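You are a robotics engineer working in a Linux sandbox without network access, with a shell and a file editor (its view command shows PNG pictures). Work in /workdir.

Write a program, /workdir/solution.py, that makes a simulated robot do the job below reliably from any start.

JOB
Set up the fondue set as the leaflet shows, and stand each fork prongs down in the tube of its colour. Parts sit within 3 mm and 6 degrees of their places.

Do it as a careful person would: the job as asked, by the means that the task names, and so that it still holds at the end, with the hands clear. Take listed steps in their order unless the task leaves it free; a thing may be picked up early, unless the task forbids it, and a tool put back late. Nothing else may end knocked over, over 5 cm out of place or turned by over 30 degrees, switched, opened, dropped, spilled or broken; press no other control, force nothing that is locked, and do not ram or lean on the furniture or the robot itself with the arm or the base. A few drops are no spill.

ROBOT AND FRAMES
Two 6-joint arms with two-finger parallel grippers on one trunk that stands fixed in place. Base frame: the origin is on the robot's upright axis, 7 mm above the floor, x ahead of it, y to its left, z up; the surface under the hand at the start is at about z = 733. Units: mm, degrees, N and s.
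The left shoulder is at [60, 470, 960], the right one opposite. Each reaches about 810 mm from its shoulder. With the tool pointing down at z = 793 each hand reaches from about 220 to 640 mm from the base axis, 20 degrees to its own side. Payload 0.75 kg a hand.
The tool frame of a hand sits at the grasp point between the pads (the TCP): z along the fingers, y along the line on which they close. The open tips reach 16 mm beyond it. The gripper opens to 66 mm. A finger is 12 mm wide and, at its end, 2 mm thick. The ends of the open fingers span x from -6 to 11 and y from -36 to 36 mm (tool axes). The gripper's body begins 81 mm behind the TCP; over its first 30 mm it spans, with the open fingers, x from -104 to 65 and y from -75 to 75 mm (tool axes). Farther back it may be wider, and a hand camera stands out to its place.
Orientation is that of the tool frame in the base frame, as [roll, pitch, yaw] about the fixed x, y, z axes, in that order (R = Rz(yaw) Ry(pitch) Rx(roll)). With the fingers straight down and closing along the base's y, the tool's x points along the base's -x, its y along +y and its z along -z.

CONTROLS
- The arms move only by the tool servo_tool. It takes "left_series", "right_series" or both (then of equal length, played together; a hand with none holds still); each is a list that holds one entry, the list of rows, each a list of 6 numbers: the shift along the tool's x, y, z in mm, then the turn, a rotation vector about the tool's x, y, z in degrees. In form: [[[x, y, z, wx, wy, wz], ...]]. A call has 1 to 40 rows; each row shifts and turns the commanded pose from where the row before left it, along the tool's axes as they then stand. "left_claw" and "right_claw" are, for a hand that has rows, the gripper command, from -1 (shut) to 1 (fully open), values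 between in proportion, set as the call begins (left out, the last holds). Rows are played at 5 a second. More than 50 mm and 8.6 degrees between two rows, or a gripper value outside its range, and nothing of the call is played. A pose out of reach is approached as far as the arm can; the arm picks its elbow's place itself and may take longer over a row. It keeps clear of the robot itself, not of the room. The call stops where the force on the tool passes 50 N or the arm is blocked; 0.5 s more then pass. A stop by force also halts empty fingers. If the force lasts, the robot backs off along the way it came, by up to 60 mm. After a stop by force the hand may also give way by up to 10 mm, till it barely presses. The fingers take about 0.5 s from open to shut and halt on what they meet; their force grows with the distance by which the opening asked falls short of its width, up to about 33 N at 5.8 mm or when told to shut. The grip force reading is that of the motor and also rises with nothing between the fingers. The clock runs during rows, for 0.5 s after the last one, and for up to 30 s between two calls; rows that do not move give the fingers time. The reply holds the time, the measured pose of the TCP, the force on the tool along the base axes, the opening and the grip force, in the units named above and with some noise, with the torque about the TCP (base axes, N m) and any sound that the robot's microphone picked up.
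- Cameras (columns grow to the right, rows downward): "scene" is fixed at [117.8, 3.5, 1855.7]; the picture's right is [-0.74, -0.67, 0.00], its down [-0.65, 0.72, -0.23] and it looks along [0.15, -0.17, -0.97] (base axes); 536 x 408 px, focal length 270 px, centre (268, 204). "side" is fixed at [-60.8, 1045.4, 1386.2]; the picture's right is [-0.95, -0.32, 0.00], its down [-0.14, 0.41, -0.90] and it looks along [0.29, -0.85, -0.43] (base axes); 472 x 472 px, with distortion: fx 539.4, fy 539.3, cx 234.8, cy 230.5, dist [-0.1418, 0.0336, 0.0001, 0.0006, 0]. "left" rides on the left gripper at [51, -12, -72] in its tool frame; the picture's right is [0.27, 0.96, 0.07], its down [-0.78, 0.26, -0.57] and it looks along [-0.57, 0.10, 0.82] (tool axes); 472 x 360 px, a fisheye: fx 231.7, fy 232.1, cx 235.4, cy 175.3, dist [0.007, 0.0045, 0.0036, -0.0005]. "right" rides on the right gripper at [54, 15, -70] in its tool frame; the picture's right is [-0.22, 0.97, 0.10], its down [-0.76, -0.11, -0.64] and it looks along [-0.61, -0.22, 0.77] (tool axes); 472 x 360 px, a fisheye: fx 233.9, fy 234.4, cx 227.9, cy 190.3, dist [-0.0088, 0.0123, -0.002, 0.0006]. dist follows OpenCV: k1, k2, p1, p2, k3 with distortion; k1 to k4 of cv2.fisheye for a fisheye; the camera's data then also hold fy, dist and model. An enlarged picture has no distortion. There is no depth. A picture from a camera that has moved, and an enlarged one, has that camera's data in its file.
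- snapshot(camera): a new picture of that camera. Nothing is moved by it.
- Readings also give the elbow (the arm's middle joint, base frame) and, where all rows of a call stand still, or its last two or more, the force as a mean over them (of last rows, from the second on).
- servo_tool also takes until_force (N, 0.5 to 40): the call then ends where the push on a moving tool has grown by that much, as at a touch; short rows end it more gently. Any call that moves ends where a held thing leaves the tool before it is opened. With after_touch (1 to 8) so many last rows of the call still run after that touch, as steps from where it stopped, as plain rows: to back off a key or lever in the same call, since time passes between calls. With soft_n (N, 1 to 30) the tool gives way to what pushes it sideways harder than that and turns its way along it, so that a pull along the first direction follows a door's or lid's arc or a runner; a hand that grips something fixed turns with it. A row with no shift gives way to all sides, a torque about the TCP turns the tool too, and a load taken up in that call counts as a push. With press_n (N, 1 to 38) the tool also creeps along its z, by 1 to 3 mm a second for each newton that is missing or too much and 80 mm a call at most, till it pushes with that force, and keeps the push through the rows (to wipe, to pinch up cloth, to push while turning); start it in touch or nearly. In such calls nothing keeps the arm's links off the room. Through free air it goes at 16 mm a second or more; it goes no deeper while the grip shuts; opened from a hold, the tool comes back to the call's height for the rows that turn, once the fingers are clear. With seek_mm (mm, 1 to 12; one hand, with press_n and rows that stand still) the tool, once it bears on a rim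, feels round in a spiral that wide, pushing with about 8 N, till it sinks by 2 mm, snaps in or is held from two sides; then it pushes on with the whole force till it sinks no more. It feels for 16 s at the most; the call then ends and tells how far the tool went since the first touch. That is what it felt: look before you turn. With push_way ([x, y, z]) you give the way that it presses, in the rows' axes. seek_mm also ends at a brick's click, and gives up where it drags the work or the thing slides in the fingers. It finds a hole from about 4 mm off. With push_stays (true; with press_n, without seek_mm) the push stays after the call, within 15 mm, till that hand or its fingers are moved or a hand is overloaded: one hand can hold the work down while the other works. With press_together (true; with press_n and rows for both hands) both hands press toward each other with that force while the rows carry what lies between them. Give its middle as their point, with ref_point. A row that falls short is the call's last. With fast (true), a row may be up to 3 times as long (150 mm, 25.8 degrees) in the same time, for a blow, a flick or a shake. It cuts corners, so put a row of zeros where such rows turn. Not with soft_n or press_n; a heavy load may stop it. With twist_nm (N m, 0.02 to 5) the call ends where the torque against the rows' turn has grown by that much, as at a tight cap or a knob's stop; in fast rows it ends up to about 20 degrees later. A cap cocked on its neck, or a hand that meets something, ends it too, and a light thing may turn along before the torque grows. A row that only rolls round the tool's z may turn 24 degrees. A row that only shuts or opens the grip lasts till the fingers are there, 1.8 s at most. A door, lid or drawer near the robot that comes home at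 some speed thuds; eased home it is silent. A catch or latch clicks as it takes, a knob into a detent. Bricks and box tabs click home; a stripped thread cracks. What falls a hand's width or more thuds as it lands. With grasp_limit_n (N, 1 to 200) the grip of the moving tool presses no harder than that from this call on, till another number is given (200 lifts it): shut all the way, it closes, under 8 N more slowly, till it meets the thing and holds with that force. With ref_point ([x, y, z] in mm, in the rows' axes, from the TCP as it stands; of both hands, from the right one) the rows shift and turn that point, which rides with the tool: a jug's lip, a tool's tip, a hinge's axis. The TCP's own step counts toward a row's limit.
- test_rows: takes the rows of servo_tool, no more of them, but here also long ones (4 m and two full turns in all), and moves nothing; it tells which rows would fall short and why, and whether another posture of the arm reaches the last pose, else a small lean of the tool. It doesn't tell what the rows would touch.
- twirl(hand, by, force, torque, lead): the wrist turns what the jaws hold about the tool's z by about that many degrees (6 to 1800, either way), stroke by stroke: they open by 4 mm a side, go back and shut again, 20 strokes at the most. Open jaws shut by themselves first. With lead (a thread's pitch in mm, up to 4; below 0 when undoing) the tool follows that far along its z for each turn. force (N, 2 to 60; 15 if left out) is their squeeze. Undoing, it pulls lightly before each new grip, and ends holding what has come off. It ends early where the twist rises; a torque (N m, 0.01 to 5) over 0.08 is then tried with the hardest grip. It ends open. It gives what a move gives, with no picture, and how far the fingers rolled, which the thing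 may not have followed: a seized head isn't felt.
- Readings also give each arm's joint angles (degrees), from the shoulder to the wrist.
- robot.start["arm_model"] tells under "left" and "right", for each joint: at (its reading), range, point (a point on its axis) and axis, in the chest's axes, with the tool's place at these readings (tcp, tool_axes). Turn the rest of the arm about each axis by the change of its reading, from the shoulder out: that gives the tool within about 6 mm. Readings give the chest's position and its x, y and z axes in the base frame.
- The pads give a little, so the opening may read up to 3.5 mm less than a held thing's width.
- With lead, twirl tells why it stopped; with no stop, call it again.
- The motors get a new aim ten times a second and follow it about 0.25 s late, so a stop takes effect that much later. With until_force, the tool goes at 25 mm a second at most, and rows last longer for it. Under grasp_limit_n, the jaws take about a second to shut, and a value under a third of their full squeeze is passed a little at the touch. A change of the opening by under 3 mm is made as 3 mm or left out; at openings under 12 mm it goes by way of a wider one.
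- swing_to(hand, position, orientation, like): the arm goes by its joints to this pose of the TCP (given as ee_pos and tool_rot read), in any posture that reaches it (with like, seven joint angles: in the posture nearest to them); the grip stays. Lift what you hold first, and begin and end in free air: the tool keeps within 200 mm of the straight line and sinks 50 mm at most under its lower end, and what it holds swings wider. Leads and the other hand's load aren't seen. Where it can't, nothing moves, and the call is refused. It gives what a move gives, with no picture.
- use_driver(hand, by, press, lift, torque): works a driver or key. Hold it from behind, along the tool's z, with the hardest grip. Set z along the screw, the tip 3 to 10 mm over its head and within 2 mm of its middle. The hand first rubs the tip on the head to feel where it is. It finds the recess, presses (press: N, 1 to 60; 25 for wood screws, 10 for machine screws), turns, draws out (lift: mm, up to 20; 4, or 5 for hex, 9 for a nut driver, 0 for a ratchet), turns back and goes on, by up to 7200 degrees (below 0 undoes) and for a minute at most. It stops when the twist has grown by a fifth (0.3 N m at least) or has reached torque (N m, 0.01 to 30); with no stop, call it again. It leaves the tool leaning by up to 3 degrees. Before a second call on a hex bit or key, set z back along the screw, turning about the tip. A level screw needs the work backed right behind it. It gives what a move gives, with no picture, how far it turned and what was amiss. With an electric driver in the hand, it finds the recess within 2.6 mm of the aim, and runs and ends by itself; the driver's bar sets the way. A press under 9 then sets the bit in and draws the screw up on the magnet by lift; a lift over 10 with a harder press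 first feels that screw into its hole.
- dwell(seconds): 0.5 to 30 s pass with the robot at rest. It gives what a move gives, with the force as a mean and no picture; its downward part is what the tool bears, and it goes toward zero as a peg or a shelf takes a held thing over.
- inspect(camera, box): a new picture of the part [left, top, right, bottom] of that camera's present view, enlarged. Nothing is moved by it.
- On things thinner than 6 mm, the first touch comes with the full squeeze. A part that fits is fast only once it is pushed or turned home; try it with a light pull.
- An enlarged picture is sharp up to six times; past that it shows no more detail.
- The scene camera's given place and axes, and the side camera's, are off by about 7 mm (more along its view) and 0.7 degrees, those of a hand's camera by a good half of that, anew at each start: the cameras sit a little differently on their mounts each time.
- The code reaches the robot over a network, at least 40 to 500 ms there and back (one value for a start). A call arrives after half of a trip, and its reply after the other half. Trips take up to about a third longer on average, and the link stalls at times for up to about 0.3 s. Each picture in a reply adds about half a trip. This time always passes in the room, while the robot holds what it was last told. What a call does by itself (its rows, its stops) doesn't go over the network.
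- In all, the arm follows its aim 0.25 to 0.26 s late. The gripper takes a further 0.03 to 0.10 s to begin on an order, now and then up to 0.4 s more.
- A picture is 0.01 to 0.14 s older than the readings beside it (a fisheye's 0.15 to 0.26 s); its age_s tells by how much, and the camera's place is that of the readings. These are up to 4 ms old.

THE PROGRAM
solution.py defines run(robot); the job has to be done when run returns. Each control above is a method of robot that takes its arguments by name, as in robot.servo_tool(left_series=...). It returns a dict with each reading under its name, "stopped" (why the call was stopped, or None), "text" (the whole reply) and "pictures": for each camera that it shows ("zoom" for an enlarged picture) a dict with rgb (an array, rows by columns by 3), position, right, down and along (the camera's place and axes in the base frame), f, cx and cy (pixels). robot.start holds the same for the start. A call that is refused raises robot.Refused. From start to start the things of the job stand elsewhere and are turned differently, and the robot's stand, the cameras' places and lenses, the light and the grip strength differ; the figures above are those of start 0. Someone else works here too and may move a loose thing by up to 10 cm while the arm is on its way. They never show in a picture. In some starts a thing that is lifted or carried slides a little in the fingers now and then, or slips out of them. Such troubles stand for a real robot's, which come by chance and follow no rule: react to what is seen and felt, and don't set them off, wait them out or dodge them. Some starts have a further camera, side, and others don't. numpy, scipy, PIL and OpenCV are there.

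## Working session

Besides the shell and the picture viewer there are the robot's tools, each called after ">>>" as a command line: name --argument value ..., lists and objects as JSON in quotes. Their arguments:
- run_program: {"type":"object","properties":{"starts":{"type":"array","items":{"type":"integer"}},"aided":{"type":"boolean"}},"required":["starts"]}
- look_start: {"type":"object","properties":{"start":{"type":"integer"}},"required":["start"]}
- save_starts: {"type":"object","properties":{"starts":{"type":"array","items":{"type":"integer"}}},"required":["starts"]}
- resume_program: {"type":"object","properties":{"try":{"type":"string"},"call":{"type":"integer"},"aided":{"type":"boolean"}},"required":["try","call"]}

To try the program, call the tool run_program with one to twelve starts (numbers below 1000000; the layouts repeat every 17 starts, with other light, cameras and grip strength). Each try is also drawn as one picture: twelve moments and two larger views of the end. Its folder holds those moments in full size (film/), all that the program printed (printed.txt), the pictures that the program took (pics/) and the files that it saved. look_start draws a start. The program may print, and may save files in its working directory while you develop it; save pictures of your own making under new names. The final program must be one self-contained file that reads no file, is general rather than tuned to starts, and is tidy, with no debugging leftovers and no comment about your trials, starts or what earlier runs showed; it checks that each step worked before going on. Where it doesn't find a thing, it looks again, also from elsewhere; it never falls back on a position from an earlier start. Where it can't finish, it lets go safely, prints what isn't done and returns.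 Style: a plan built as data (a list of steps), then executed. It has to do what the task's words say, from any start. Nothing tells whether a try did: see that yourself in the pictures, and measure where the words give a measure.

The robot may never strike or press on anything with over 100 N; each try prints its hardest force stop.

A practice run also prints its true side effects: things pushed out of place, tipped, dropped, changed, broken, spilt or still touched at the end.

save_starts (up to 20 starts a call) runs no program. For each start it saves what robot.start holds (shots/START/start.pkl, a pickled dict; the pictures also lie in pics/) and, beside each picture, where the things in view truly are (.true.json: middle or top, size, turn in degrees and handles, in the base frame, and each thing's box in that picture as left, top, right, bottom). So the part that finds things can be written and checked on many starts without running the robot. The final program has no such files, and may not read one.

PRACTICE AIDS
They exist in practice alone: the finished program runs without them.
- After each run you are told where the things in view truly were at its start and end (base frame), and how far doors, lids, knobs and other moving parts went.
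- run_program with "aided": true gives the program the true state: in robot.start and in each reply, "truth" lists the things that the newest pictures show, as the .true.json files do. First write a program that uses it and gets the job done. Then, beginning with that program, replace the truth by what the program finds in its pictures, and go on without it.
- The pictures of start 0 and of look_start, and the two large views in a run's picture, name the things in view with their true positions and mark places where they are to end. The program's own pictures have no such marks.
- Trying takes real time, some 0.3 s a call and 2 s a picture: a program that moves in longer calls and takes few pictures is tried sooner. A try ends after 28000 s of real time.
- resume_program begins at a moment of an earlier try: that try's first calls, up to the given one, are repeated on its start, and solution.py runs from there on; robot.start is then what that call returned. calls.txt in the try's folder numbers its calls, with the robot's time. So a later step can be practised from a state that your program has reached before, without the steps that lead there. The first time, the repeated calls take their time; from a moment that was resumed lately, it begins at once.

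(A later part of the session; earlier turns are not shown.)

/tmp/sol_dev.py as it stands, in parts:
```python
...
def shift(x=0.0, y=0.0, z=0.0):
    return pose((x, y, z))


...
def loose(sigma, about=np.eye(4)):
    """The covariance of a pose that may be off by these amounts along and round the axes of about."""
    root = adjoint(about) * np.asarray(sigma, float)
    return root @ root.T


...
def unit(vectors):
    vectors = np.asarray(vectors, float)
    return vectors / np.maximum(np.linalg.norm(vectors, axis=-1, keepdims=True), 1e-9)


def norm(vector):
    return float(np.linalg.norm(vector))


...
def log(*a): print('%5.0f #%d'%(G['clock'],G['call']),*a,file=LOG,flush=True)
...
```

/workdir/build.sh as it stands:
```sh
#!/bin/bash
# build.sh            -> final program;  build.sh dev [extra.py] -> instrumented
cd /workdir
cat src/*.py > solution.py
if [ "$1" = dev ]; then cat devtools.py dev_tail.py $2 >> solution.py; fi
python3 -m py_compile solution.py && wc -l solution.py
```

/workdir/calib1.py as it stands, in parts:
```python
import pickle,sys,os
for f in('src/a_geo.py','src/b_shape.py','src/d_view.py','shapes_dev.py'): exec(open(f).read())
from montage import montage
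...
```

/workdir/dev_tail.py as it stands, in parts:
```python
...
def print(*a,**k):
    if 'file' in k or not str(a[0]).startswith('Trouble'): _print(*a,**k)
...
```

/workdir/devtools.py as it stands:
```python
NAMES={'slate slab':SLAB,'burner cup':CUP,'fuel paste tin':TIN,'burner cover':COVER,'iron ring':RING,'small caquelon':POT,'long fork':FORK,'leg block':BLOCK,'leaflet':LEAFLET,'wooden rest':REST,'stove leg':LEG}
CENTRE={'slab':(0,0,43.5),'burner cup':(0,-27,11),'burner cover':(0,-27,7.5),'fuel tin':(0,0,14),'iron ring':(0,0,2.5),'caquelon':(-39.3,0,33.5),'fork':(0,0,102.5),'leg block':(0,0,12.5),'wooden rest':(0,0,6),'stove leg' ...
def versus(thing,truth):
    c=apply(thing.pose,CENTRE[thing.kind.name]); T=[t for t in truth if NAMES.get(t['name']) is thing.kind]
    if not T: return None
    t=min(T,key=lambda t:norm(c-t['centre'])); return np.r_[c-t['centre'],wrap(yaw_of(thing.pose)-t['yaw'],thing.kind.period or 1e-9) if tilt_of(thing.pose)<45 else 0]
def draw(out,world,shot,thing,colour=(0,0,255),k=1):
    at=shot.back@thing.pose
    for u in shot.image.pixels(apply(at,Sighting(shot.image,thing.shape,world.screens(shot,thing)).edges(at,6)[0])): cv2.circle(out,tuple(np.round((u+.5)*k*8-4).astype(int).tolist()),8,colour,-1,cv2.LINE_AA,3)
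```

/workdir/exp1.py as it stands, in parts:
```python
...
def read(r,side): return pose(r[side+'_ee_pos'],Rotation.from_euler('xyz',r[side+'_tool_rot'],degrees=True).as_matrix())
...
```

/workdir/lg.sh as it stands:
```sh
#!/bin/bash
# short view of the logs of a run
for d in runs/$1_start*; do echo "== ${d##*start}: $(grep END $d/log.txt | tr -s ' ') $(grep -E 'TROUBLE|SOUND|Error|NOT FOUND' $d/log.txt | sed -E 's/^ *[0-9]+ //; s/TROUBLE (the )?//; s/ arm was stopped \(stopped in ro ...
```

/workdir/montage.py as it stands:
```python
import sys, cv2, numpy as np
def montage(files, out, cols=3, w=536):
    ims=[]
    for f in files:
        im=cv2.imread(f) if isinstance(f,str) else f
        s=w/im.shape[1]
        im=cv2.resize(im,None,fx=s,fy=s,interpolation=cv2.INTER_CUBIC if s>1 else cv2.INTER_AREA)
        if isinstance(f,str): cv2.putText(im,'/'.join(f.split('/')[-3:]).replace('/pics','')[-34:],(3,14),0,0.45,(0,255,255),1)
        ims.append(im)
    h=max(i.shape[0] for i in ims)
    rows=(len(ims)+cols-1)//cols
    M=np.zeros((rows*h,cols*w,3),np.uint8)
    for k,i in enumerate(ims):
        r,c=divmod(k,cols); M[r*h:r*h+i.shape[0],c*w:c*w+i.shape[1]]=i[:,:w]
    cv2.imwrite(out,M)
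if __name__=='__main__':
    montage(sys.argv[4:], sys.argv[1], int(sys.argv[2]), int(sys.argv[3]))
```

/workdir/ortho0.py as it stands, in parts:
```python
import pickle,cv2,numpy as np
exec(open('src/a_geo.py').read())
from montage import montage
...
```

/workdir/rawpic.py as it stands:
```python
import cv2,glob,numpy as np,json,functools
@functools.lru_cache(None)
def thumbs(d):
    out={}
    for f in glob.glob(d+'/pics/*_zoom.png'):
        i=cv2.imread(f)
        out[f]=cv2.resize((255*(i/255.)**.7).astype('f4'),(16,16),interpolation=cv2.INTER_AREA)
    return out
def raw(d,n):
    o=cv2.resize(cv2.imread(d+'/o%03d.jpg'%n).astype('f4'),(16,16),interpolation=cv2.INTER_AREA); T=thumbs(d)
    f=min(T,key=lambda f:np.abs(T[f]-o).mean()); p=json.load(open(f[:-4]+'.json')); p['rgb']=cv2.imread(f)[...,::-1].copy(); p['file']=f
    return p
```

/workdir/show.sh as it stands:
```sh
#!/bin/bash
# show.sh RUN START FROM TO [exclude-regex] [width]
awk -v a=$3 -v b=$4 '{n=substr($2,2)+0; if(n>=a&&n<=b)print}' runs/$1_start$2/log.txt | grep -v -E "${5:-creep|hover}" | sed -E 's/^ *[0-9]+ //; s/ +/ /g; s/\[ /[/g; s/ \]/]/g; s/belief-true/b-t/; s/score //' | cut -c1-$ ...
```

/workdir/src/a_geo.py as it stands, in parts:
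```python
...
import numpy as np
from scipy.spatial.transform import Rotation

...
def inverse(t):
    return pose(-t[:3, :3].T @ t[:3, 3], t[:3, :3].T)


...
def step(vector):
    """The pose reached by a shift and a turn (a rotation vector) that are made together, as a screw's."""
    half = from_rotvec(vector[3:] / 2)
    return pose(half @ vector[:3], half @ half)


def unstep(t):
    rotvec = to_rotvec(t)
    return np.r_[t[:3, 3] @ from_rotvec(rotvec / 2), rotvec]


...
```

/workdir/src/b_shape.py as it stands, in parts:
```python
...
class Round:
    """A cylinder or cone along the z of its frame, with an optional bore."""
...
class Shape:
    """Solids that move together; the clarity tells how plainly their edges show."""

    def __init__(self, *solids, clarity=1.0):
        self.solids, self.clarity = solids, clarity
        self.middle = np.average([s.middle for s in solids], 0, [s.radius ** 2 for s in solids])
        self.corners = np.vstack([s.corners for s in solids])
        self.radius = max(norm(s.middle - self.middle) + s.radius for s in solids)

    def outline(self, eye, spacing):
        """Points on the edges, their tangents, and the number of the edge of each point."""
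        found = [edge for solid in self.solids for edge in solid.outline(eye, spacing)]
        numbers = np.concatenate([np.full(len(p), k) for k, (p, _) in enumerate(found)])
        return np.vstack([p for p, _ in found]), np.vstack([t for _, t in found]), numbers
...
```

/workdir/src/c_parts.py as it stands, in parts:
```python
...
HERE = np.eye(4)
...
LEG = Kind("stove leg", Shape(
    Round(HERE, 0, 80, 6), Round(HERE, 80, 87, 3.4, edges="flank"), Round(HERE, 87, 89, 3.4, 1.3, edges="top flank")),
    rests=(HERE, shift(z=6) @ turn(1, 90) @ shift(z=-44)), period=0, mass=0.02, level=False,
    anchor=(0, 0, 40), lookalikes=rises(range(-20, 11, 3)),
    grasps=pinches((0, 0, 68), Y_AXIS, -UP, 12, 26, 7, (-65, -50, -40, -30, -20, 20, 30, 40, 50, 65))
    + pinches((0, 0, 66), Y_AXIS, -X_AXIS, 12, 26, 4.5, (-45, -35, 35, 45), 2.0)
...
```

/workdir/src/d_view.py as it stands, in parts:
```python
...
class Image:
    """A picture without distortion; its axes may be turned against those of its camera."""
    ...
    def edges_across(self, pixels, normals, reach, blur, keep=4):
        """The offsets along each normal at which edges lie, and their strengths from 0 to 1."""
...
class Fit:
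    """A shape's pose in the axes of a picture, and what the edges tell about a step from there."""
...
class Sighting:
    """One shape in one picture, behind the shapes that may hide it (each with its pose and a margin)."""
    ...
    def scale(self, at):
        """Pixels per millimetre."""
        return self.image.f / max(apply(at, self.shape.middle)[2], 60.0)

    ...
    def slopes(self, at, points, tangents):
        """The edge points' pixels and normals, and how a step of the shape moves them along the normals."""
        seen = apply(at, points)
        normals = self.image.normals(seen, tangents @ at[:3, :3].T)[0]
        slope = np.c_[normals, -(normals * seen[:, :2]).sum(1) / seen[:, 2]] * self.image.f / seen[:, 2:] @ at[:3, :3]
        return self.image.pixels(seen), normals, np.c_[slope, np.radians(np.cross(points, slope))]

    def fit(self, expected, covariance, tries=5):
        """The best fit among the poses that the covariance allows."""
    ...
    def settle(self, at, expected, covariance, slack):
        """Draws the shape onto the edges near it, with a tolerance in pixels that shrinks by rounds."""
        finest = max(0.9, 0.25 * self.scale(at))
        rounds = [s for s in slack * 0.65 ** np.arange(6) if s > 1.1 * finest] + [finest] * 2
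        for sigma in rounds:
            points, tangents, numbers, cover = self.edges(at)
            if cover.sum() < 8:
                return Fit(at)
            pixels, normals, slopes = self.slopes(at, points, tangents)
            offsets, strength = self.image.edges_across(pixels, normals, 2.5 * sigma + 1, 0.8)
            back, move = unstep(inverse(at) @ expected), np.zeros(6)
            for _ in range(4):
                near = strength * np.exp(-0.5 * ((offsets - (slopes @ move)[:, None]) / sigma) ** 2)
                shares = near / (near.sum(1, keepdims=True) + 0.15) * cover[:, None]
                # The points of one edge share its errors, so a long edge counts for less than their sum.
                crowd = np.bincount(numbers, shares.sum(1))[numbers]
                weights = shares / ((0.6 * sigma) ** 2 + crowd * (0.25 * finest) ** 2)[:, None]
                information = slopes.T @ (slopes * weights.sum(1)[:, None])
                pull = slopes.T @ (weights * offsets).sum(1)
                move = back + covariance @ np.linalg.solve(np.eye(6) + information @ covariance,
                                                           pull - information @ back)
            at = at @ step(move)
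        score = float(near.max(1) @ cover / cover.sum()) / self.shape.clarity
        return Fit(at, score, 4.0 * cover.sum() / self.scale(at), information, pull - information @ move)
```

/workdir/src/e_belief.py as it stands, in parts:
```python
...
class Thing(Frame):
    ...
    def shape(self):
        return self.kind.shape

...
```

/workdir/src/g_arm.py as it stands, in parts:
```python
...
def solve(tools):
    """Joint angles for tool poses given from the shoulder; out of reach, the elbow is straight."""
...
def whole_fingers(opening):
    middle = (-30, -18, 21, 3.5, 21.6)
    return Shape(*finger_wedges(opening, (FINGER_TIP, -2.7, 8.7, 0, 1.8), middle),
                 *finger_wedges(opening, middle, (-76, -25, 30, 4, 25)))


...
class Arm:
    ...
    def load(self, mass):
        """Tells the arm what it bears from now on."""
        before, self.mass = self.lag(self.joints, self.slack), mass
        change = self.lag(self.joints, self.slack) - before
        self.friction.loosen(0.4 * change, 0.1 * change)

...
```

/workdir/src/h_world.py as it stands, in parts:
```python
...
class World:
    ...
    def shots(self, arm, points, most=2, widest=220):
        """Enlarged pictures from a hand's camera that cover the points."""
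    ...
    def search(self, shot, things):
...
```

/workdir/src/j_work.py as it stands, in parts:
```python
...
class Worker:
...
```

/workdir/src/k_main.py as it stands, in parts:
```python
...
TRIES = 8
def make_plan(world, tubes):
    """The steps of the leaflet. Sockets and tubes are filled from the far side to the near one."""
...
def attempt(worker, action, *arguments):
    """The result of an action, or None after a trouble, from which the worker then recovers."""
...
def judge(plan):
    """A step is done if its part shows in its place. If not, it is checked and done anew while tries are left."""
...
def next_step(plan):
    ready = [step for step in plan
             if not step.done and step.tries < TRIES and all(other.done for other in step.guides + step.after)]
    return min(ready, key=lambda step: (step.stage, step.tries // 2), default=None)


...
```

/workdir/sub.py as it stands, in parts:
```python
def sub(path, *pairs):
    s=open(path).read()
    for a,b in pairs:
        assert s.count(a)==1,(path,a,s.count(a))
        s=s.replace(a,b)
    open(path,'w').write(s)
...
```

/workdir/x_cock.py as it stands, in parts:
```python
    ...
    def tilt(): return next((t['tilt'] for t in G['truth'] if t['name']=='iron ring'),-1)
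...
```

```bash
cd /workdir && python3 - <<'E'
from sub import sub
sub('src/b_shape.py',
('''    """Solids that move together; the clarity tells how plainly their edges show."""

    def __init__(self, *solids, clarity=1.0):
        self.solids, self.clarity = solids, clarity
''','''    """Solids that move together. The clarity tells how plainly their edges show,
    and the swell by what share they may look thicker or thinner than they are."""

    def __init__(self, *solids, clarity=1.0, swell=0.0):
        self.solids, self.clarity, self.swell = solids, clarity, swell
'''))
sub('src/d_view.py',
('''        """Draws the shape onto the edges near it, with a tolerance in pixels that shrinks by rounds."""
        finest = max(0.9, 0.25 * self.scale(at))
''','''        """Draws the shape onto the edges near it, with a tolerance in pixels that shrinks by rounds.
        The unknowns are the six of its pose, and how thick it looks."""
        finest, prior, move = max(0.9, 0.25 * self.scale(at)), block_diag(covariance, 1), np.zeros(7)
'''),
('''            offsets, strength = self.image.edges_across(pixels, normals, 2.5 * sigma + 1, 0.8)
            back, move = unstep(inverse(at) @ expected), np.zeros(6)
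''','''            slopes = np.c_[slopes, self.shape.swell * (slopes[:, :2] * points[:, :2]).sum(1)]
            offsets, strength = self.image.edges_across(pixels, normals, 2.5 * sigma + 1, 0.8)
            back, move[:6] = np.append(unstep(inverse(at) @ expected), 0), 0
'''),
('''                move = back + covariance @ np.linalg.solve(np.eye(6) + information @ covariance,
                                                           pull - information @ back)
            at = at @ step(move)
''','''                move = back + prior @ np.linalg.solve(np.eye(7) + information @ prior, pull - information @ back)
            at = at @ step(move[:6])
'''),
('''        return Fit(at, score, 4.0 * cover.sum() / self.scale(at), information, pull - information @ move)
''','''        of_pose = information - np.outer(information[6], information[6]) / (information[6, 6] + 1)
        return Fit(at, score, 4.0 * cover.sum() / self.scale(at), of_pose[:6, :6], (pull - information @ move)[:6])
'''))
sub('src/a_geo.py',("from scipy.spatial.transform","from scipy.linalg import block_diag\nfrom scipy.spatial.transform"))
sub('src/c_parts.py',
('''    Round(HERE, 0, 80, 6), Round(HERE, 80, 87, 3.4, edges="flank"), Round(HERE, 87, 89, 3.4, 1.3, edges="top flank")),
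''','''    Round(HERE, 0, 80, 6), Round(HERE, 80, 87, 3.4, edges="flank"),
    Round(HERE, 87, 89, 3.4, 1.3, edges="top flank"), swell=0.04),
'''))
E
./build.sh; cat dev.py; cat > t_sw.py <<'E'
import sys
exec(open('t_sv.py').read().split("runs={}")[0])
from rawpic import raw
S=[s for f in glob.glob('runs/*/shots.pkl') for s in [f]]; print(S)
E
python3 t_sw.py; cat x_leg.py
```

```text
2659 solution.py
import glob,pickle,sys,time,json
for f in sorted(glob.glob('/workdir/src/*.py')): exec(compile(open(f).read(),f,'exec'))
from montage import montage
np.set_printoptions(precision=2,suppress=True,linewidth=200)
exec(open('/workdir/devtools.py').read())
['runs/020_start4/shots.pkl', 'runs/020_start7/shots.pkl', 'runs/020_start1/shots.pkl', 'runs/020_start0/shots.pkl']

def experiment(robot):
    k=Worker(robot); w=k.world; tubes=next(filter(None, (attempt(k, k.prepare) for _ in range(TRIES))), None); plan=make_plan(w,tubes)[3:6]
    leg=w.legs[0]; move=k.planner.move_for(leg, k.target_of(plan[0]), 48); k.pick(leg,move)
    k.set_down(move.arm, w.block.pose@shift(-50,-15,25)@LEG.turns); k.recover(); leg.lose()
    w.legs[2].lose(); k.look_over()
    while step := next_step(plan):
        step.tries += 1
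        attempt(k, k.install, step); attempt(k, k.look_over); judge(plan)
    print([s.done for s in plan],[s.tries for s in plan])
```

```bash
cd /workdir && cat > t_sw.py <<'E'
exec(open('dev.py').read())
for f in glob.glob('runs/020*/shots.pkl')[:2]:
    for s in pickle.load(open(f,'rb')):
        if s['kind']=='stove leg' and s['held'] and s['score']>.5:
            im=Image(s['pic']); local=inverse(s['hand'])@s['pre']; cov=loose((3,.4,3,3,5,1.5),inverse(local)@shift(z=10)); out=[]
            for sw in (0,.04):
                LEG.shape.swell=sw; fit=Sighting(im,LEG.shape,[(whole_fingers(round(s['opening'])),s['hand'],.5)]).fit(s['pre'],cov)
                post=np.linalg.inv(np.linalg.inv(cov)+fit.information); ray=unit(inverse(fit.at)[:3,3])
                out.append('%.2f along %.1f sd %.1f'%(fit.score,unstep(inverse(s['pre'])@fit.at)[:3]@ray,np.sqrt(ray@post[:3,:3]@ray)))
            print(s['n'],' | '.join(out))
E
python3 t_sw.py | head -24; cat > x_legs.py <<'E'

def experiment(robot):
    k=Worker(robot); w=k.world; tubes=next(filter(None, (attempt(k, k.prepare) for _ in range(TRIES))), None); plan=make_plan(w,tubes)[3:6]
    while step := next_step(plan):
        step.tries += 1
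        attempt(k, k.install, step, plan); attempt(k, k.look_over); judge(plan)
    print([int(s.done) for s in plan],[s.tries for s in plan])
E
./build.sh dev x_legs.py
```

```text
30 0.77 along 0.7 sd 0.4 | 0.78 along 0.6 sd 1.7
31 0.67 along -0.8 sd 0.4 | 0.67 along -0.2 sd 1.6
32 0.68 along -0.2 sd 0.4 | 0.68 along -0.0 sd 1.6
37 0.78 along 0.6 sd 0.4 | 0.78 along 1.1 sd 1.7
38 0.70 along 0.4 sd 0.4 | 0.70 along 0.8 sd 1.7
39 0.68 along 0.3 sd 0.4 | 0.68 along 0.5 sd 1.7
44 0.84 along 0.2 sd 0.3 | 0.84 along 0.6 sd 0.5
45 0.77 along -0.0 sd 0.3 | 0.77 along 0.7 sd 0.6
46 0.73 along 0.1 sd 0.3 | 0.72 along 0.6 sd 0.6
45 0.82 along 0.6 sd 0.4 | 0.82 along 0.7 sd 1.3
46 0.82 along 0.1 sd 0.4 | 0.82 along 0.4 sd 1.4
47 0.82 along -0.0 sd 0.4 | 0.82 along 0.4 sd 1.4
48 0.83 along 0.1 sd 0.4 | 0.85 along -0.6 sd 1.3
49 0.81 along 0.1 sd 0.4 | 0.82 along 0.6 sd 1.4
50 0.81 along 0.4 sd 0.4 | 0.81 along -0.3 sd 1.3
55 0.79 along 0.2 sd 0.4 | 0.79 along 0.1 sd 1.4
56 0.84 along 0.0 sd 0.4 | 0.83 along 0.4 sd 1.4
57 0.82 along 0.0 sd 0.4 | 0.82 along 0.4 sd 1.4
62 0.90 along -1.0 sd 0.3 | 0.89 along -0.8 sd 0.6
63 0.78 along -0.4 sd 0.3 | 0.77 along 0.2 sd 0.6
64 0.74 along -0.2 sd 0.3 | 0.75 along 0.2 sd 0.6
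2793 solution.py
```

>>> run_program --starts '[181,113,116,147,125,88,79,80]' --aided true

```text
start 181: the program ran to its end; ended at 613 s after 367 calls; force stops 0; side effects: none; picture: runs/075_start181/film.png
truly, at the start (base frame, mm): slate slab middle [603.0, -80.0, 782.0], turned -89.0 degrees; burner cup middle [427.0, -173.0, 749.0], turned 102.0 degrees; fuel paste tin middle [283.0, -184.0, 752.0], turned -94.0 degrees; burner cover middle [373.0, -43.0, 746.0], turned -12.0 degrees; stove leg middle [371.0, -355.0, 788.0], turned -54.0 degrees; stove leg middle [389.0, -393.0, 788.0], turned 44.0 degrees; stove leg middle [408.0, -430.0, 788.0], turned 103.0 degrees; iron ring middle [548.0, 250.0, 753.0], turned -65.0 degrees; small caquelon middle [583.0, -382.0, 772.0], turned 50.0 degrees; long fork middle [366.0, 249.0, 744.0], turned -98.0 degrees; long fork middle [268.0, 284.0, 744.0], turned 96.0 degrees; long fork middle [309.0, 263.0, 744.0], turned -81.0 degrees; long fork middle [422.0, 274.0, 744.0], turned 93.0 degrees; leg block middle [389.0, -393.0, 751.0], turned -64.0 degrees; wooden rest middle [551.0, 252.0, 744.0], turned -85.0 degrees
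truly, at the end (base frame, mm): slate slab middle [603.0, -80.0, 782.0], turned -89.0 degrees; burner cup middle [427.0, -173.0, 749.0], turned 102.0 degrees; fuel paste tin middle [283.0, -184.0, 752.0], turned -94.0 degrees; burner cover middle [373.0, -43.0, 746.0], turned -12.0 degrees; stove leg middle [568.0, 21.0, 800.0], turned 54.0 degrees; stove leg middle [570.0, -93.0, 800.0], turned 140.0 degrees; stove leg middle [668.0, -35.0, 800.0], turned -116.0 degrees; iron ring middle [548.0, 250.0, 753.0], turned -65.0 degrees; small caquelon middle [583.0, -382.0, 772.0], turned 50.0 degrees; long fork middle [366.0, 249.0, 744.0], turned -98.0 degrees; long fork middle [268.0, 284.0, 744.0], turned 96.0 degrees; long fork middle [309.0, 263.0, 744.0], turned -81.0 degrees; long fork middle [422.0, 274.0, 744.0], turned 93.0 degrees
[1, 1, 1] [3, 1, 1]

start 113: the program ran to its end; ended at 575 s after 370 calls; force stops 0; side effects: none; picture: runs/075_start113/film.png
truly, at the start (base frame, mm): slate slab middle [603.0, -80.0, 782.0], turned -89.0 degrees; burner cup middle [427.0, -173.0, 749.0], turned 102.0 degrees; fuel paste tin middle [283.0, -184.0, 752.0], turned -94.0 degrees; burner cover middle [373.0, -43.0, 746.0], turned -12.0 degrees; stove leg middle [371.0, -355.0, 788.0], turned -54.0 degrees; stove leg middle [389.0, -393.0, 788.0], turned 44.0 degrees; stove leg middle [408.0, -430.0, 788.0], turned 103.0 degrees; iron ring middle [548.0, 250.0, 753.0], turned -65.0 degrees; small caquelon middle [583.0, -382.0, 772.0], turned 50.0 degrees; long fork middle [366.0, 249.0, 744.0], turned -98.0 degrees; long fork middle [268.0, 284.0, 744.0], turned 96.0 degrees; long fork middle [309.0, 263.0, 744.0], turned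 -81.0 degrees; long fork middle [422.0, 274.0, 744.0], turned 93.0 degrees; leg block middle [389.0, -393.0, 751.0], turned -64.0 degrees; wooden rest middle [551.0, 252.0, 744.0], turned -85.0 degrees
truly, at the end (base frame, mm): slate slab middle [603.0, -80.0, 782.0], turned -89.0 degrees; burner cup middle [427.0, -173.0, 749.0], turned 102.0 degrees; fuel paste tin middle [283.0, -184.0, 752.0], turned -94.0 degrees; burner cover middle [373.0, -43.0, 746.0], turned -12.0 degrees; stove leg middle [569.0, 21.0, 800.0], turned 64.0 degrees; stove leg middle [570.0, -93.0, 800.0], turned 109.0 degrees; stove leg middle [668.0, -35.0, 800.0], turned -116.0 degrees; iron ring middle [548.0, 250.0, 753.0], turned -65.0 degrees; small caquelon middle [583.0, -382.0, 772.0], turned 50.0 degrees; long fork middle [366.0, 249.0, 744.0], turned -98.0 degrees; long fork middle [268.0, 284.0, 744.0], turned 96.0 degrees; long fork middle [309.0, 263.0, 744.0], turned -81.0 degrees; long fork middle [422.0, 274.0, 744.0], turned 93.0 degrees
[1, 1, 1] [3, 1, 1]

start 116: the program ran to its end; ended at 384 s after 225 calls; force stops 0; side effects: none; picture: runs/075_start116/film.png
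truly, at the start (base frame, mm): slate slab middle [538.0, -55.0, 783.0], turned -168.0 degrees; burner cup middle [604.0, -226.0, 751.0], turned 100.0 degrees; fuel paste tin middle [336.0, -102.0, 754.0], turned 27.0 degrees; burner cover middle [277.0, 15.0, 747.0], turned 6.0 degrees; stove leg middle [353.0, -265.0, 789.0], turned -135.0 degrees; stove leg middle [345.0, -307.0, 789.0], turned -33.0 degrees; stove leg middle [337.0, -348.0, 789.0], turned 62.0 degrees; iron ring middle [502.0, 176.0, 754.0], turned -84.0 degrees; small caquelon middle [610.0, -434.0, 773.0], turned 125.0 degrees; long fork middle [301.0, 237.0, 746.0], turned -102.0 degrees; long fork middle [392.0, 216.0, 746.0], turned -85.0 degrees; long fork middle [338.0, 117.0, 746.0], turned -95.0 degrees; long fork middle [216.0, 209.0, 746.0], turned -93.0 degrees; leg block middle [345.0, -307.0, 752.0], turned -100.0 degrees; wooden rest middle [498.0, 179.0, 746.0], turned -92.0 degrees
truly, at the end (base frame, mm): slate slab middle [538.0, -55.0, 783.0], turned -168.0 degrees; burner cup middle [604.0, -226.0, 751.0], turned 100.0 degrees; fuel paste tin middle [336.0, -102.0, 754.0], turned 27.0 degrees; burner cover middle [277.0, 15.0, 747.0], turned 6.0 degrees; stove leg middle [520.0, -25.0, 801.0], turned 173.0 degrees; stove leg middle [596.0, -111.0, 801.0], turned -104.0 degrees; stove leg middle [632.0, -2.0, 801.0], turned -36.0 degrees; iron ring middle [502.0, 176.0, 754.0], turned -84.0 degrees; small caquelon middle [610.0, -434.0, 773.0], turned 125.0 degrees; long fork middle [301.0, 237.0, 746.0], turned -102.0 degrees; long fork middle [392.0, 216.0, 746.0], turned -85.0 degrees; long fork middle [338.0, 117.0, 746.0], turned -95.0 degrees; long fork middle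 [216.0, 209.0, 746.0], turned -93.0 degrees
[1, 1, 1] [1, 1, 1]

start 147: the program ran to its end; ended at 612 s after 374 calls; force stops 0; side effects: none; picture: runs/075_start147/film.png
truly, at the start (base frame, mm): slate slab middle [603.0, -80.0, 782.0], turned -89.0 degrees; burner cup middle [427.0, -173.0, 749.0], turned 102.0 degrees; fuel paste tin middle [283.0, -184.0, 752.0], turned -94.0 degrees; burner cover middle [373.0, -43.0, 746.0], turned -12.0 degrees; stove leg middle [371.0, -355.0, 788.0], turned -54.0 degrees; stove leg middle [389.0, -393.0, 788.0], turned 44.0 degrees; stove leg middle [408.0, -430.0, 788.0], turned 103.0 degrees; iron ring middle [548.0, 250.0, 753.0], turned -65.0 degrees; small caquelon middle [583.0, -382.0, 772.0], turned 50.0 degrees; long fork middle [366.0, 249.0, 744.0], turned -98.0 degrees; long fork middle [268.0, 284.0, 744.0], turned 96.0 degrees; long fork middle [309.0, 263.0, 744.0], turned -81.0 degrees; long fork middle [422.0, 274.0, 744.0], turned 93.0 degrees; leg block middle [389.0, -393.0, 751.0], turned -64.0 degrees; wooden rest middle [551.0, 253.0, 744.0], turned -85.0 degrees
truly, at the end (base frame, mm): slate slab middle [603.0, -80.0, 782.0], turned -89.0 degrees; burner cup middle [427.0, -173.0, 749.0], turned 102.0 degrees; fuel paste tin middle [283.0, -184.0, 752.0], turned -94.0 degrees; burner cover middle [373.0, -43.0, 746.0], turned -12.0 degrees; stove leg middle [569.0, 21.0, 800.0], turned 79.0 degrees; stove leg middle [570.0, -93.0, 800.0], turned 140.0 degrees; stove leg middle [668.0, -35.0, 800.0], turned -117.0 degrees; iron ring middle [548.0, 250.0, 753.0], turned -65.0 degrees; small caquelon middle [583.0, -382.0, 772.0], turned 50.0 degrees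; long fork middle [366.0, 249.0, 744.0], turned -98.0 degrees; long fork middle [268.0, 284.0, 744.0], turned 96.0 degrees; long fork middle [309.0, 263.0, 744.0], turned -81.0 degrees; long fork middle [422.0, 274.0, 744.0], turned 93.0 degrees
[1, 1, 1] [3, 1, 1]

start 125: the program ran to its end; ended at 500 s after 288 calls; force stops 0; side effects: none; picture: runs/075_start125/film.png
truly, at the start (base frame, mm): slate slab middle [547.0, -30.0, 781.0], turned -83.0 degrees; burner cup middle [344.0, -82.0, 749.0], turned 34.0 degrees; fuel paste tin middle [441.0, -241.0, 752.0], turned -77.0 degrees; burner cover middle [313.0, 98.0, 745.0], turned 12.0 degrees; stove leg middle [455.0, -372.0, 787.0], turned -111.0 degrees; stove leg middle [464.0, -413.0, 787.0], turned 32.0 degrees; stove leg middle [473.0, -454.0, 787.0], turned -16.0 degrees; iron ring middle [604.0, 241.0, 752.0], turned 108.0 degrees; small caquelon middle [628.0, -323.0, 771.0], turned -5.0 degrees; long fork middle [381.0, 231.0, 744.0], turned -90.0 degrees; long fork middle [338.0, 303.0, 744.0], turned 94.0 degrees; long fork middle [305.0, 322.0, 744.0], turned 93.0 degrees; long fork middle [438.0, 260.0, 744.0], turned -90.0 degrees; wooden rest middle [602.0, 244.0, 744.0], turned -94.0 degrees; leg block middle [464.0, -413.0, 750.0], turned -78.0 degrees
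truly, at the end (base frame, mm): slate slab middle [547.0, -30.0, 781.0], turned -83.0 degrees; burner cup middle [344.0, -82.0, 749.0], turned 34.0 degrees; fuel paste tin middle [441.0, -241.0, 752.0], turned -77.0 degrees; burner cover middle [313.0, 98.0, 745.0], turned 12.0 degrees; stove leg middle [607.0, 23.0, 799.0], turned 7.0 degrees; stove leg middle [502.0, 68.0, 799.0], turned 102.0 degrees; stove leg middle [516.0, -46.0, 799.0], turned -68.0 degrees; iron ring middle [604.0, 241.0, 752.0], turned 108.0 degrees; small caquelon middle [628.0, -323.0, 771.0], turned -5.0 degrees; long fork middle [381.0, 231.0, 744.0], turned -90.0 degrees; long fork middle [338.0, 303.0, 744.0], turned 94.0 degrees; long fork middle [305.0, 322.0, 744.0], turned 93.0 degrees; long fork middle [438.0, 260.0, 744.0], turned -90.0 degrees
[1, 1, 1] [1, 1, 1]

start 88: the program ran to its end; ended at 428 s after 250 calls; force stops 0; side effects: none; picture: runs/075_start88/film.png
truly, at the start (base frame, mm): slate slab middle [547.0, -91.0, 776.0], turned 177.0 degrees; burner cup middle [296.0, -63.0, 743.0], turned 179.0 degrees; fuel paste tin middle [285.0, -183.0, 746.0], turned -112.0 degrees; burner cover middle [326.0, 72.0, 740.0], turned 14.0 degrees; stove leg middle [269.0, -297.0, 782.0], turned 29.0 degrees; stove leg middle [276.0, -338.0, 782.0], turned 55.0 degrees; stove leg middle [283.0, -379.0, 782.0], turned -73.0 degrees; iron ring middle [542.0, 241.0, 747.0], turned -71.0 degrees; small caquelon middle [504.0, -301.0, 766.0], turned -160.0 degrees; long fork middle [246.0, 277.0, 738.0], turned -93.0 degrees; long fork middle [316.0, 297.0, 738.0], turned 88.0 degrees; long fork middle [403.0, 296.0, 738.0], turned 83.0 degrees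; long fork middle [349.0, 297.0, 738.0], turned -95.0 degrees; wooden rest middle [538.0, 238.0, 738.0], turned -92.0 degrees; leg block middle [276.0, -338.0, 745.0], turned -81.0 degrees
truly, at the end (base frame, mm): slate slab middle [547.0, -91.0, 776.0], turned 177.0 degrees; burner cup middle [296.0, -63.0, 743.0], turned 179.0 degrees; fuel paste tin middle [285.0, -183.0, 746.0], turned -112.0 degrees; burner cover middle [326.0, 72.0, 740.0], turned 14.0 degrees; stove leg middle [651.0, -64.0, 794.0], turned 167.0 degrees; stove leg middle [537.0, -58.0, 794.0], turned -123.0 degrees; stove leg middle [588.0, -160.0, 794.0], turned 15.0 degrees; iron ring middle [542.0, 241.0, 747.0], turned -71.0 degrees; small caquelon middle [504.0, -301.0, 766.0], turned -160.0 degrees; long fork middle [246.0, 277.0, 738.0], turned -93.0 degrees; long fork middle [316.0, 297.0, 738.0], turned 88.0 degrees; long fork middle [403.0, 296.0, 738.0], turned 83.0 degrees; long fork middle [349.0, 297.0, 738.0], turned -95.0 degrees
[1, 1, 1] [1, 1, 1]

start 79: the program ran to its end; ended at 572 s after 360 calls; force stops 0; side effects: none; picture: runs/075_start79/film.png
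truly, at the start (base frame, mm): slate slab middle [603.0, -80.0, 782.0], turned -89.0 degrees; burner cup middle [427.0, -173.0, 749.0], turned 102.0 degrees; fuel paste tin middle [283.0, -184.0, 752.0], turned -94.0 degrees; burner cover middle [373.0, -43.0, 746.0], turned -12.0 degrees; stove leg middle [371.0, -355.0, 788.0], turned -54.0 degrees; stove leg middle [389.0, -393.0, 788.0], turned 44.0 degrees; stove leg middle [408.0, -430.0, 788.0], turned 103.0 degrees; iron ring middle [548.0, 250.0, 753.0], turned -65.0 degrees; small caquelon middle [583.0, -382.0, 772.0], turned 50.0 degrees; long fork middle [366.0, 249.0, 744.0], turned -98.0 degrees; long fork middle [268.0, 284.0, 744.0], turned 96.0 degrees; long fork middle [309.0, 263.0, 744.0], turned -81.0 degrees; long fork middle [422.0, 274.0, 744.0], turned 93.0 degrees; leg block middle [389.0, -393.0, 751.0], turned -64.0 degrees; wooden rest middle [551.0, 253.0, 744.0], turned -85.0 degrees
truly, at the end (base frame, mm): slate slab middle [603.0, -80.0, 782.0], turned -89.0 degrees; burner cup middle [427.0, -173.0, 749.0], turned 102.0 degrees; fuel paste tin middle [283.0, -184.0, 752.0], turned -94.0 degrees; burner cover middle [373.0, -43.0, 746.0], turned -12.0 degrees; stove leg middle [569.0, 22.0, 800.0], turned 81.0 degrees; stove leg middle [570.0, -93.0, 800.0], turned 141.0 degrees; stove leg middle [668.0, -34.0, 800.0], turned -118.0 degrees; iron ring middle [548.0, 250.0, 753.0], turned -65.0 degrees; small caquelon middle [583.0, -382.0, 772.0], turned 50.0 degrees; long fork middle [366.0, 249.0, 744.0], turned -98.0 degrees; long fork middle [268.0, 284.0, 744.0], turned 96.0 degrees; long fork middle [309.0, 263.0, 744.0], turned -81.0 degrees; long fork middle [422.0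, 274.0, 744.0], turned 93.0 degrees
[1, 1, 1] [3, 1, 1]

start 80: the program ran to its end; ended at 498 s after 325 calls; force stops 0; side effects: none; picture: runs/075_start80/film.png
truly, at the start (base frame, mm): slate slab middle [593.0, -117.0, 782.0], turned -89.0 degrees; burner cup middle [368.0, -137.0, 749.0], turned 144.0 degrees; fuel paste tin middle [352.0, -282.0, 752.0], turned 106.0 degrees; burner cover middle [357.0, 0.0, 746.0], turned -82.0 degrees; stove leg middle [389.0, -476.0, 788.0], turned -102.0 degrees; stove leg middle [363.0, -509.0, 788.0], turned -85.0 degrees; stove leg middle [336.0, -542.0, 788.0], turned -9.0 degrees; iron ring middle [547.0, 158.0, 753.0], turned 125.0 degrees; small caquelon middle [565.0, -406.0, 772.0], turned -179.0 degrees; long fork middle [360.0, 208.0, 744.0], turned -94.0 degrees; long fork middle [407.0, 202.0, 744.0], turned -89.0 degrees; long fork middle [325.0, 198.0, 744.0], turned -89.0 degrees; long fork middle [445.0, 208.0, 744.0], turned -93.0 degrees; wooden rest middle [547.0, 160.0, 744.0], turned -78.0 degrees; leg block middle [363.0, -509.0, 751.0], turned -128.0 degrees
truly, at the end (base frame, mm): slate slab middle [593.0, -117.0, 782.0], turned -89.0 degrees; burner cup middle [368.0, -137.0, 749.0], turned 144.0 degrees; fuel paste tin middle [352.0, -282.0, 752.0], turned 106.0 degrees; burner cover middle [357.0, 0.0, 746.0], turned -82.0 degrees; stove leg middle [560.0, -131.0, 800.0], turned -120.0 degrees; stove leg middle [557.0, -16.0, 800.0], turned -133.0 degrees; stove leg middle [657.0, -71.0, 800.0], turned -59.0 degrees; iron ring middle [547.0, 158.0, 753.0], turned 125.0 degrees; small caquelon middle [565.0, -406.0, 772.0], turned -179.0 degrees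; long fork middle [360.0, 208.0, 744.0], turned -94.0 degrees; long fork middle [407.0, 202.0, 744.0], turned -89.0 degrees; long fork middle [325.0, 198.0, 744.0], turned -89.0 degrees; long fork middle [445.0, 208.0, 744.0], turned -93.0 degrees; leg block middle [362.0, -508.0, 751.0], turned -130.0 degrees
[1, 1, 1] [1, 1, 1]
```

```bash
cd /workdir; cat > t_lg.py <<'E'
import glob,re,sys,numpy as np
def stats(f):
    last=None; out=[]
    for l in open(f):
        m=re.search(r'stove leg tilt \S+ true .*belief-true \[(.*?)\]',l)
        if m: last=np.array(m[1].split(),float)+[0,0,.7]
        if 'hover 25.5' in l and last is not None: out.append('%.1f'%np.linalg.norm(last))
        if 'DONE stove leg' in l: out.append('|')
    return ' '.join(out)
for d in sorted(glob.glob('runs/%s_*'%sys.argv[1])):
    s=d.split('_')[1]; old=[f for f in sorted(glob.glob('runs/0[5-7]*_%s/log.txt'%s)) if f<d and stats(f).strip('| ')]
    print(s,'NEW',stats(d+'/log.txt'),' OLD',stats(old[-1]) if old else '')
E
python3 t_lg.py 075; ./lg.sh 075 | grep ==; grep -E "MOVE |DONE|TROUBLE" runs/075_start181/log.txt | sed -E 's/ +/ /g' | cut -c1-100
```

```text
start113 NEW 1.0 | 0.5 | 1.5 |  OLD 4.3 3.4 3.9 4.3 3.8 3.8 | 2.9 4.4 | 1.3 |
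start116 NEW 0.7 | 1.2 | 0.4 |  OLD 1.0 | 4.5 | 5.5 2.7 6.0 5.0 |
start125 NEW 0.5 | 0.5 | 0.8 0.9 |  OLD 0.9 | 2.6 | 1.5 |
start147 NEW 8.2 1.8 | 1.1 | 1.3 |  OLD 1.6 | 4.5 1.6 | 1.0 |
start181 NEW 1.6 | 0.7 1.2 | 1.4 |  OLD 6.3 5.1 4.4 5.1 5.1 7.2 5.2 | 0.9 | 4.3 6.1 |
start79 NEW 6.7 1.5 | 0.9 | 4.1 |  OLD 1.2 | 1.2 | 2.4 |
start80 NEW 0.9 | 1.3 1.5 1.5 2.2 2.3 1.4 1.6 | 1.3 1.3 |  OLD 0.8 0.7 0.5 | 1.1 1.0 0.9 | 1.1 1.4 1.2 0.7 1.3 0.8 1.2 0.6 |
start88 NEW 0.9 | 1.0 | 0.4 1.0 |  OLD 1.0 | 3.6 2.3 | 1.4 |
== 113:  572 #370 END real 551 #115 stove leg can't be put down the way it is held;#162 stove leg can't be put down the way it is held;
== 116:  381 #225 END real 382 
== 125:  496 #288 END real 477 
== 147:  610 #374 END real 575 #111 stove leg can't be put down the way it is held;#172 stove leg can't be put down the way it is held;
== 181:  609 #367 END real 560 #88 stove leg can't be put down the way it is held;#135 stove leg can't be put down the way it is held;
== 79:  571 #360 END real 534 #119 stove leg can't be put down the way it is held;#167 stove leg can't be put down the way it is held;
== 80:  496 #325 END real 480 
== 88:  424 #250 END real 430 
 115 #68 MOVE stove leg right cost 18.6 grasp 0 final real 162
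 168 #88 TROUBLE the stove leg can't be put down the way it is held
 205 #115 MOVE stove leg right cost 17.1 grasp 10 final real 236
 256 #135 TROUBLE the stove leg can't be put down the way it is held
 293 #162 MOVE stove leg right cost 5.9 grasp 1 final real 305
 385 #216 DONE stove leg error 0.05 [ -0.2 0. -0.8 0.1 -0.3 150. ] true [-101.6 -33.2 61.5] yaw 143 
 404 #232 MOVE stove leg right cost 0.6 grasp 3 final real 390
 494 #289 DONE stove leg error 0.05 [ 0.2 -0.1 -0.8 -0.3 0. 135. ] true [ 12.4 -33.2 61.5] yaw -131 
 508 #304 MOVE stove leg right cost 30.0 grasp 26 final real 480
 594 #352 DONE stove leg error 0.04 [ -0.1 0. -0.8 -0.1 -0.2 -29.9] true [-43.9 65.8 61.5] yaw -27 t
```

```bash
cd /workdir && ./show.sh 075 181 68 90 "creep|hover|straight" 110; echo; n=$(grep -E "MOVE" runs/075_start147/log.txt | sed -n 3p | awk '{print substr($2,2)}'); ./show.sh 075 147 $n $((n+62)) "creep|straight|pic .* slab" 110
```

```text
#68 survey slab 0.60/3330, leaf 0.65/1665, caqu 0.68/1375, ring 0.74/1104, rest 0.65/708, bloc 0.54/540, cove 
#68 MOVE stove leg right cost 18.6 grasp 0 final real 162
#69 travel right err [0.8 0.3 1.1] q [49 32 109 -45 88 150] open 25.9
#71 pic 8 leg block 0.56 len 120 d [-0.6 1.1 -0.9 0. 0.3 -0.] 
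#71 pic 8 stove leg 0.85 len 154 d [-0.4 -0.2 0.4 0. 0.1 -0.] 
#71 stove leg tilt 0.2 true [270.9 -236.8 49.5] yaw 35 tilt 0 b-t [1. 0.3 0.2]
#75 pic 9 leg block 0.58 len 332 d [-0.5 0.3 0.1 -0. -0.1 -0.] 
#75 pic 9 stove leg 0.84 len 145 d [-0.3 0.2 0.1 -0.1 -0.3 0.] 
#75 stove leg tilt 0.2 true [270.9 -236.8 49.5] yaw 35 tilt 0 b-t [0.6 0.5 0.5]
#77 sink [1.2 1. 0.4]
#78 grip 0 -> 10.6 32.3
#81 pic 10 stove leg 0.89 len 140 d [0.5 -0.4 -0.2 -0.3 -0.3 -0.] 
#81 stove leg tilt 0.8 true [270.9 -235.8 93.5] yaw 34 tilt 0 b-t [0.8 1.4 1.3]
#83 travel right err [2.5 0.5 8.] q [32 54 59 76 10 -80] open 10.6
#84 travel left err [-0.8 -0.1 -2.7] q [-16 52 66 -79 56 28] open 65.9
#86 pic 11 slab 0.50 len 1448 d [-0.2 -0.3 -0.2 0. 0.1 0.1] 
#86 slab tilt 0.1 true [0. -0. 43.5] yaw 0 tilt 0 b-t [0. 0. 0.]
#87 pic 12 slab 0.49 len 1031 d [0. 0.1 -0. 0. -0. 0.] 
#87 pic 12 stove leg 0.81 len 166 d [-4. -1.9 -1.7 -3. 1.1 -2.3] 
#87 stove leg tilt 3.3 true [-38.8 67.7 115.5] yaw 152 tilt 2 b-t [-2.8 -0.4 0.4]
#88 pic 13 slab 0.23 len 25 d [-0.1 0.8 0.7 0.2 0. -0.1] MISS
#88 pic 13 stove leg 0.92 len 146 d [4.5 2.3 1.1 3.6 -4.2 2.7] 
#88 stove leg tilt 3.7 true [-38.8 67.7 115.5] yaw 152 tilt 2 b-t [-7.4 1. 1.3]
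#88 TROUBLE the stove leg can't be put down the way it is held

#135 survey slab 0.66/2722, leaf 0.59/1498, caqu 0.75/1175, ring 0.73/1115, rest 0.65/645, bloc 0.64/535, cove
#135 MOVE stove leg right cost 17.7 grasp 0 final real 258
#136 travel right err [1.4 -0. 0.3] q [47 45 83 -60 83 131] open 25.9
#138 pic 20 stove leg 0.79 len 131 d [-0. 0.2 -0.2 0.1 0. -0.] 
#138 stove leg tilt 0.1 true [191.2 -102.4 44.5] yaw 51 tilt 0 b-t [-0.2 -0.4 0.5]
#140 hover 13 [-0.7 -0.3 13.]
#142 pic 21 stove leg 0.84 len 201 d [-1.5 0.5 -0.5 0. 0.2 -0.] 
#142 stove leg tilt 0.3 true [191.2 -102.4 44.5] yaw 51 tilt 0 b-t [1.2 0.1 0.2]
#145 hover 4 [0.2 -0.4 3.5]
#146 sink [-0.7 -1.1 -0.3]
#147 grip 0 -> 10.8 31.1
#151 pic 22 stove leg 0.73 len 48 d [0.1 -0.2 -0.2 0.3 0.1 -0.] 
#151 pic 23 stove leg 0.80 len 121 d [0.5 -0.1 0.1 -0.1 -0.3 -0.] 
#151 stove leg tilt 0.4 true [194.2 -105.4 86.5] yaw 51 tilt 0 b-t [0.9 1.2 1.6]
#153 travel right err [2.4 2.3 7.1] q [32 54 58 84 9 -88] open 10.8
#154 travel left err [-1.4 -1.1 -0.9] q [-16 52 66 -79 56 29] open 66.0
#156 slab tilt 0.2 true [0. -0. 43.5] yaw 0 tilt 0 b-t [0. 0. 0.]
#157 pic 25 stove leg 0.74 len 155 d [-5.5 -4.5 -1.9 -7.8 3.1 -5.8] 
#157 stove leg tilt 7.7 true [-38.8 67.7 115.5] yaw 155 tilt 0 b-t [-1.9 -0.1 -1.6]
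#159 pic 26 stove leg 0.81 len 119 d [5.6 3.9 4.2 7.3 -3.9 5.5] 
#159 pic 27 stove leg 0.83 len 52 d [3. -0.6 -2.3 -0.1 -0.8 -0.1] 
#159 stove leg tilt 2.3 true [-38.8 67.7 115.5] yaw 155 tilt 0 b-t [-9.5 4. 0.5]
#162 hover 30 [-0. 1.4 30.2]
#164 pic 28 stove leg 0.77 len 149 d [-7.7 -3.6 -2.8 -6.3 4.1 -5.1] 
#164 stove leg tilt 7.0 true [-36.9 62.7 90.5] yaw 155 tilt 2 b-t [-1.8 0.3 -1.1]
#165 pic 29 stove leg 0.86 len 153 d [5.1 3.8 2.3 6.4 -2.5 4.8] 
#165 stove leg tilt 2.0 true [-36.9 62.7 90.5] yaw 155 tilt 2 b-t [-7.7 2.1 1.]
#169 hover 25.5 [-0.3 -0.4 24.6]
#172 sink [0.4 1.7 23.7]
#172 TROUBLE the stove leg can't be put down the way it is held
#176 travel right err [2.1 0. 1.6] q [46 47 81 -59 84 133] open 10.9
#178 pic 30 stove leg 0.82 len 152 d [-0.1 0. 0. -0.1 -0.2 0.] 
#178 stove leg tilt 1.0 true [191.3 -101.4 80.5] yaw 48 tilt 1 b-t [1.5 0.7 0.8]
#180 hover 8 [0.4 -0.7 8.]
#182 sink [0.8 -1. -0.5]
#183 grip 22.9 -> 22.9 0.1
#186 pic 31 stove leg 0.77 len 132 d [-1.4 0.5 -0.1 -0.1 -0.2 0.] 
#186 stove leg tilt 0.2 true [192.2 -103.4 44.5] yaw 48 tilt 0 b-t [0.1 1. 0.3]
#197 survey slab 0.66/2722, leaf 0.59/1498, caqu 0.75/1175, ring 0.73/1115, rest 0.66/641, bloc 0.65/535, cove
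#197 MOVE stove leg right cost 6.0 grasp 18 final real 340
```

```bash
cd /workdir && cat > t_lg2.py <<'E'
import glob,re,sys,collections,numpy as np
R=collections.defaultdict(list)
for f in sorted(glob.glob('runs/0[5-7]*/log.txt')):
    T=open(f).read()
    if 'DONE burner cover' not in T or int(f[5:8])<53: continue
    s=int(re.search(r'start(\d+)',f)[1])
    for seg in T.split(' MOVE ')[1:]:
        m=re.match(r'stove leg (\w+) cost (\S+) grasp (\d+) final',seg)
        if not m: continue
        n=seg.count('hover 25.5'); looks=re.findall(r'slab score (\S+) len (\d+)[^\n]*\n[^\n]*leg score[^\n]*\n[^\n]*leg tilt[^\n]*\n[^\n]*(?:creep|hover)',seg)
        blind=np.mean([float(a)<.38 or int(b)<60 for a,b in looks]) if looks else 0
        R[int(m[3])].append((s,n,blind,'TROUBLE' in seg.split('survey')[0],float(m[2])))
for g,v in sorted(R.items()): print(g,len(v),'offers %.2f blind %.2f trouble %d'%(np.mean([x[1] for x in v]),np.mean([x[2] for x in v]),sum(x[3] for x in v)),[(x[0],x[0]%17,x[1]) for x in v if x[1]>3 or x[3]])
E
python3 t_lg2.py; n=$(grep -E "MOVE" runs/075_start80/log.txt | sed -n 2p | awk '{print substr($2,2)}');  grep -E "MOVE" runs/075_start80/log.txt | cut -c1-80
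```

```text
0 1 offers 1.00 blind 0.50 trouble 0 []
1 2 offers 1.00 blind 0.00 trouble 0 []
2 8 offers 1.12 blind 0.00 trouble 0 []
3 27 offers 1.44 blind 0.00 trouble 0 [(75, 7, 6), (116, 14, 4)]
4 39 offers 1.31 blind 0.00 trouble 0 [(80, 12, 8), (112, 10, 4)]
5 26 offers 1.04 blind 0.00 trouble 0 []
6 13 offers 1.00 blind 0.00 trouble 1 [(153, 0, 0)]
7 7 offers 1.29 blind 0.10 trouble 0 []
8 17 offers 1.47 blind 0.13 trouble 0 []
9 6 offers 1.00 blind 0.08 trouble 1 [(153, 0, 0)]
11 1 offers 1.00 blind 0.50 trouble 0 []
12 1 offers 1.00 blind 0.00 trouble 0 []
13 9 offers 1.11 blind 0.00 trouble 0 []
14 18 offers 1.11 blind 0.00 trouble 0 []
15 4 offers 1.00 blind 0.00 trouble 0 []
16 3 offers 0.67 blind 0.00 trouble 1 [(153, 0, 0)]
17 8 offers 1.25 blind 0.06 trouble 0 []
18 30 offers 1.33 blind 0.07 trouble 0 []
19 6 offers 1.00 blind 0.00 trouble 0 []
21 23 offers 1.17 blind 0.46 trouble 2 [(153, 0, 0), (153, 0, 0)]
26 8 offers 2.38 blind 0.06 trouble 1 [(113, 11, 6), (153, 0, 0), (181, 11, 7)]
  111 #62 MOVE stove leg right cost 9.0 grasp 21 final  real 159
  204 #113 MOVE stove leg right cost 2.7 grasp 8 final  real 231
  392 #252 survey slab 0.69/3030, leaf 0.60/1692, caqu 0.65/1308, ring 0.84/1116
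  392 #252 MOVE stove leg right cost 0.3 grasp 4 final  real 390
  496 #325 survey slab 0.69/2960, leaf 0.60/1692, caqu 0.65/1308, ring 0.84/1116
```

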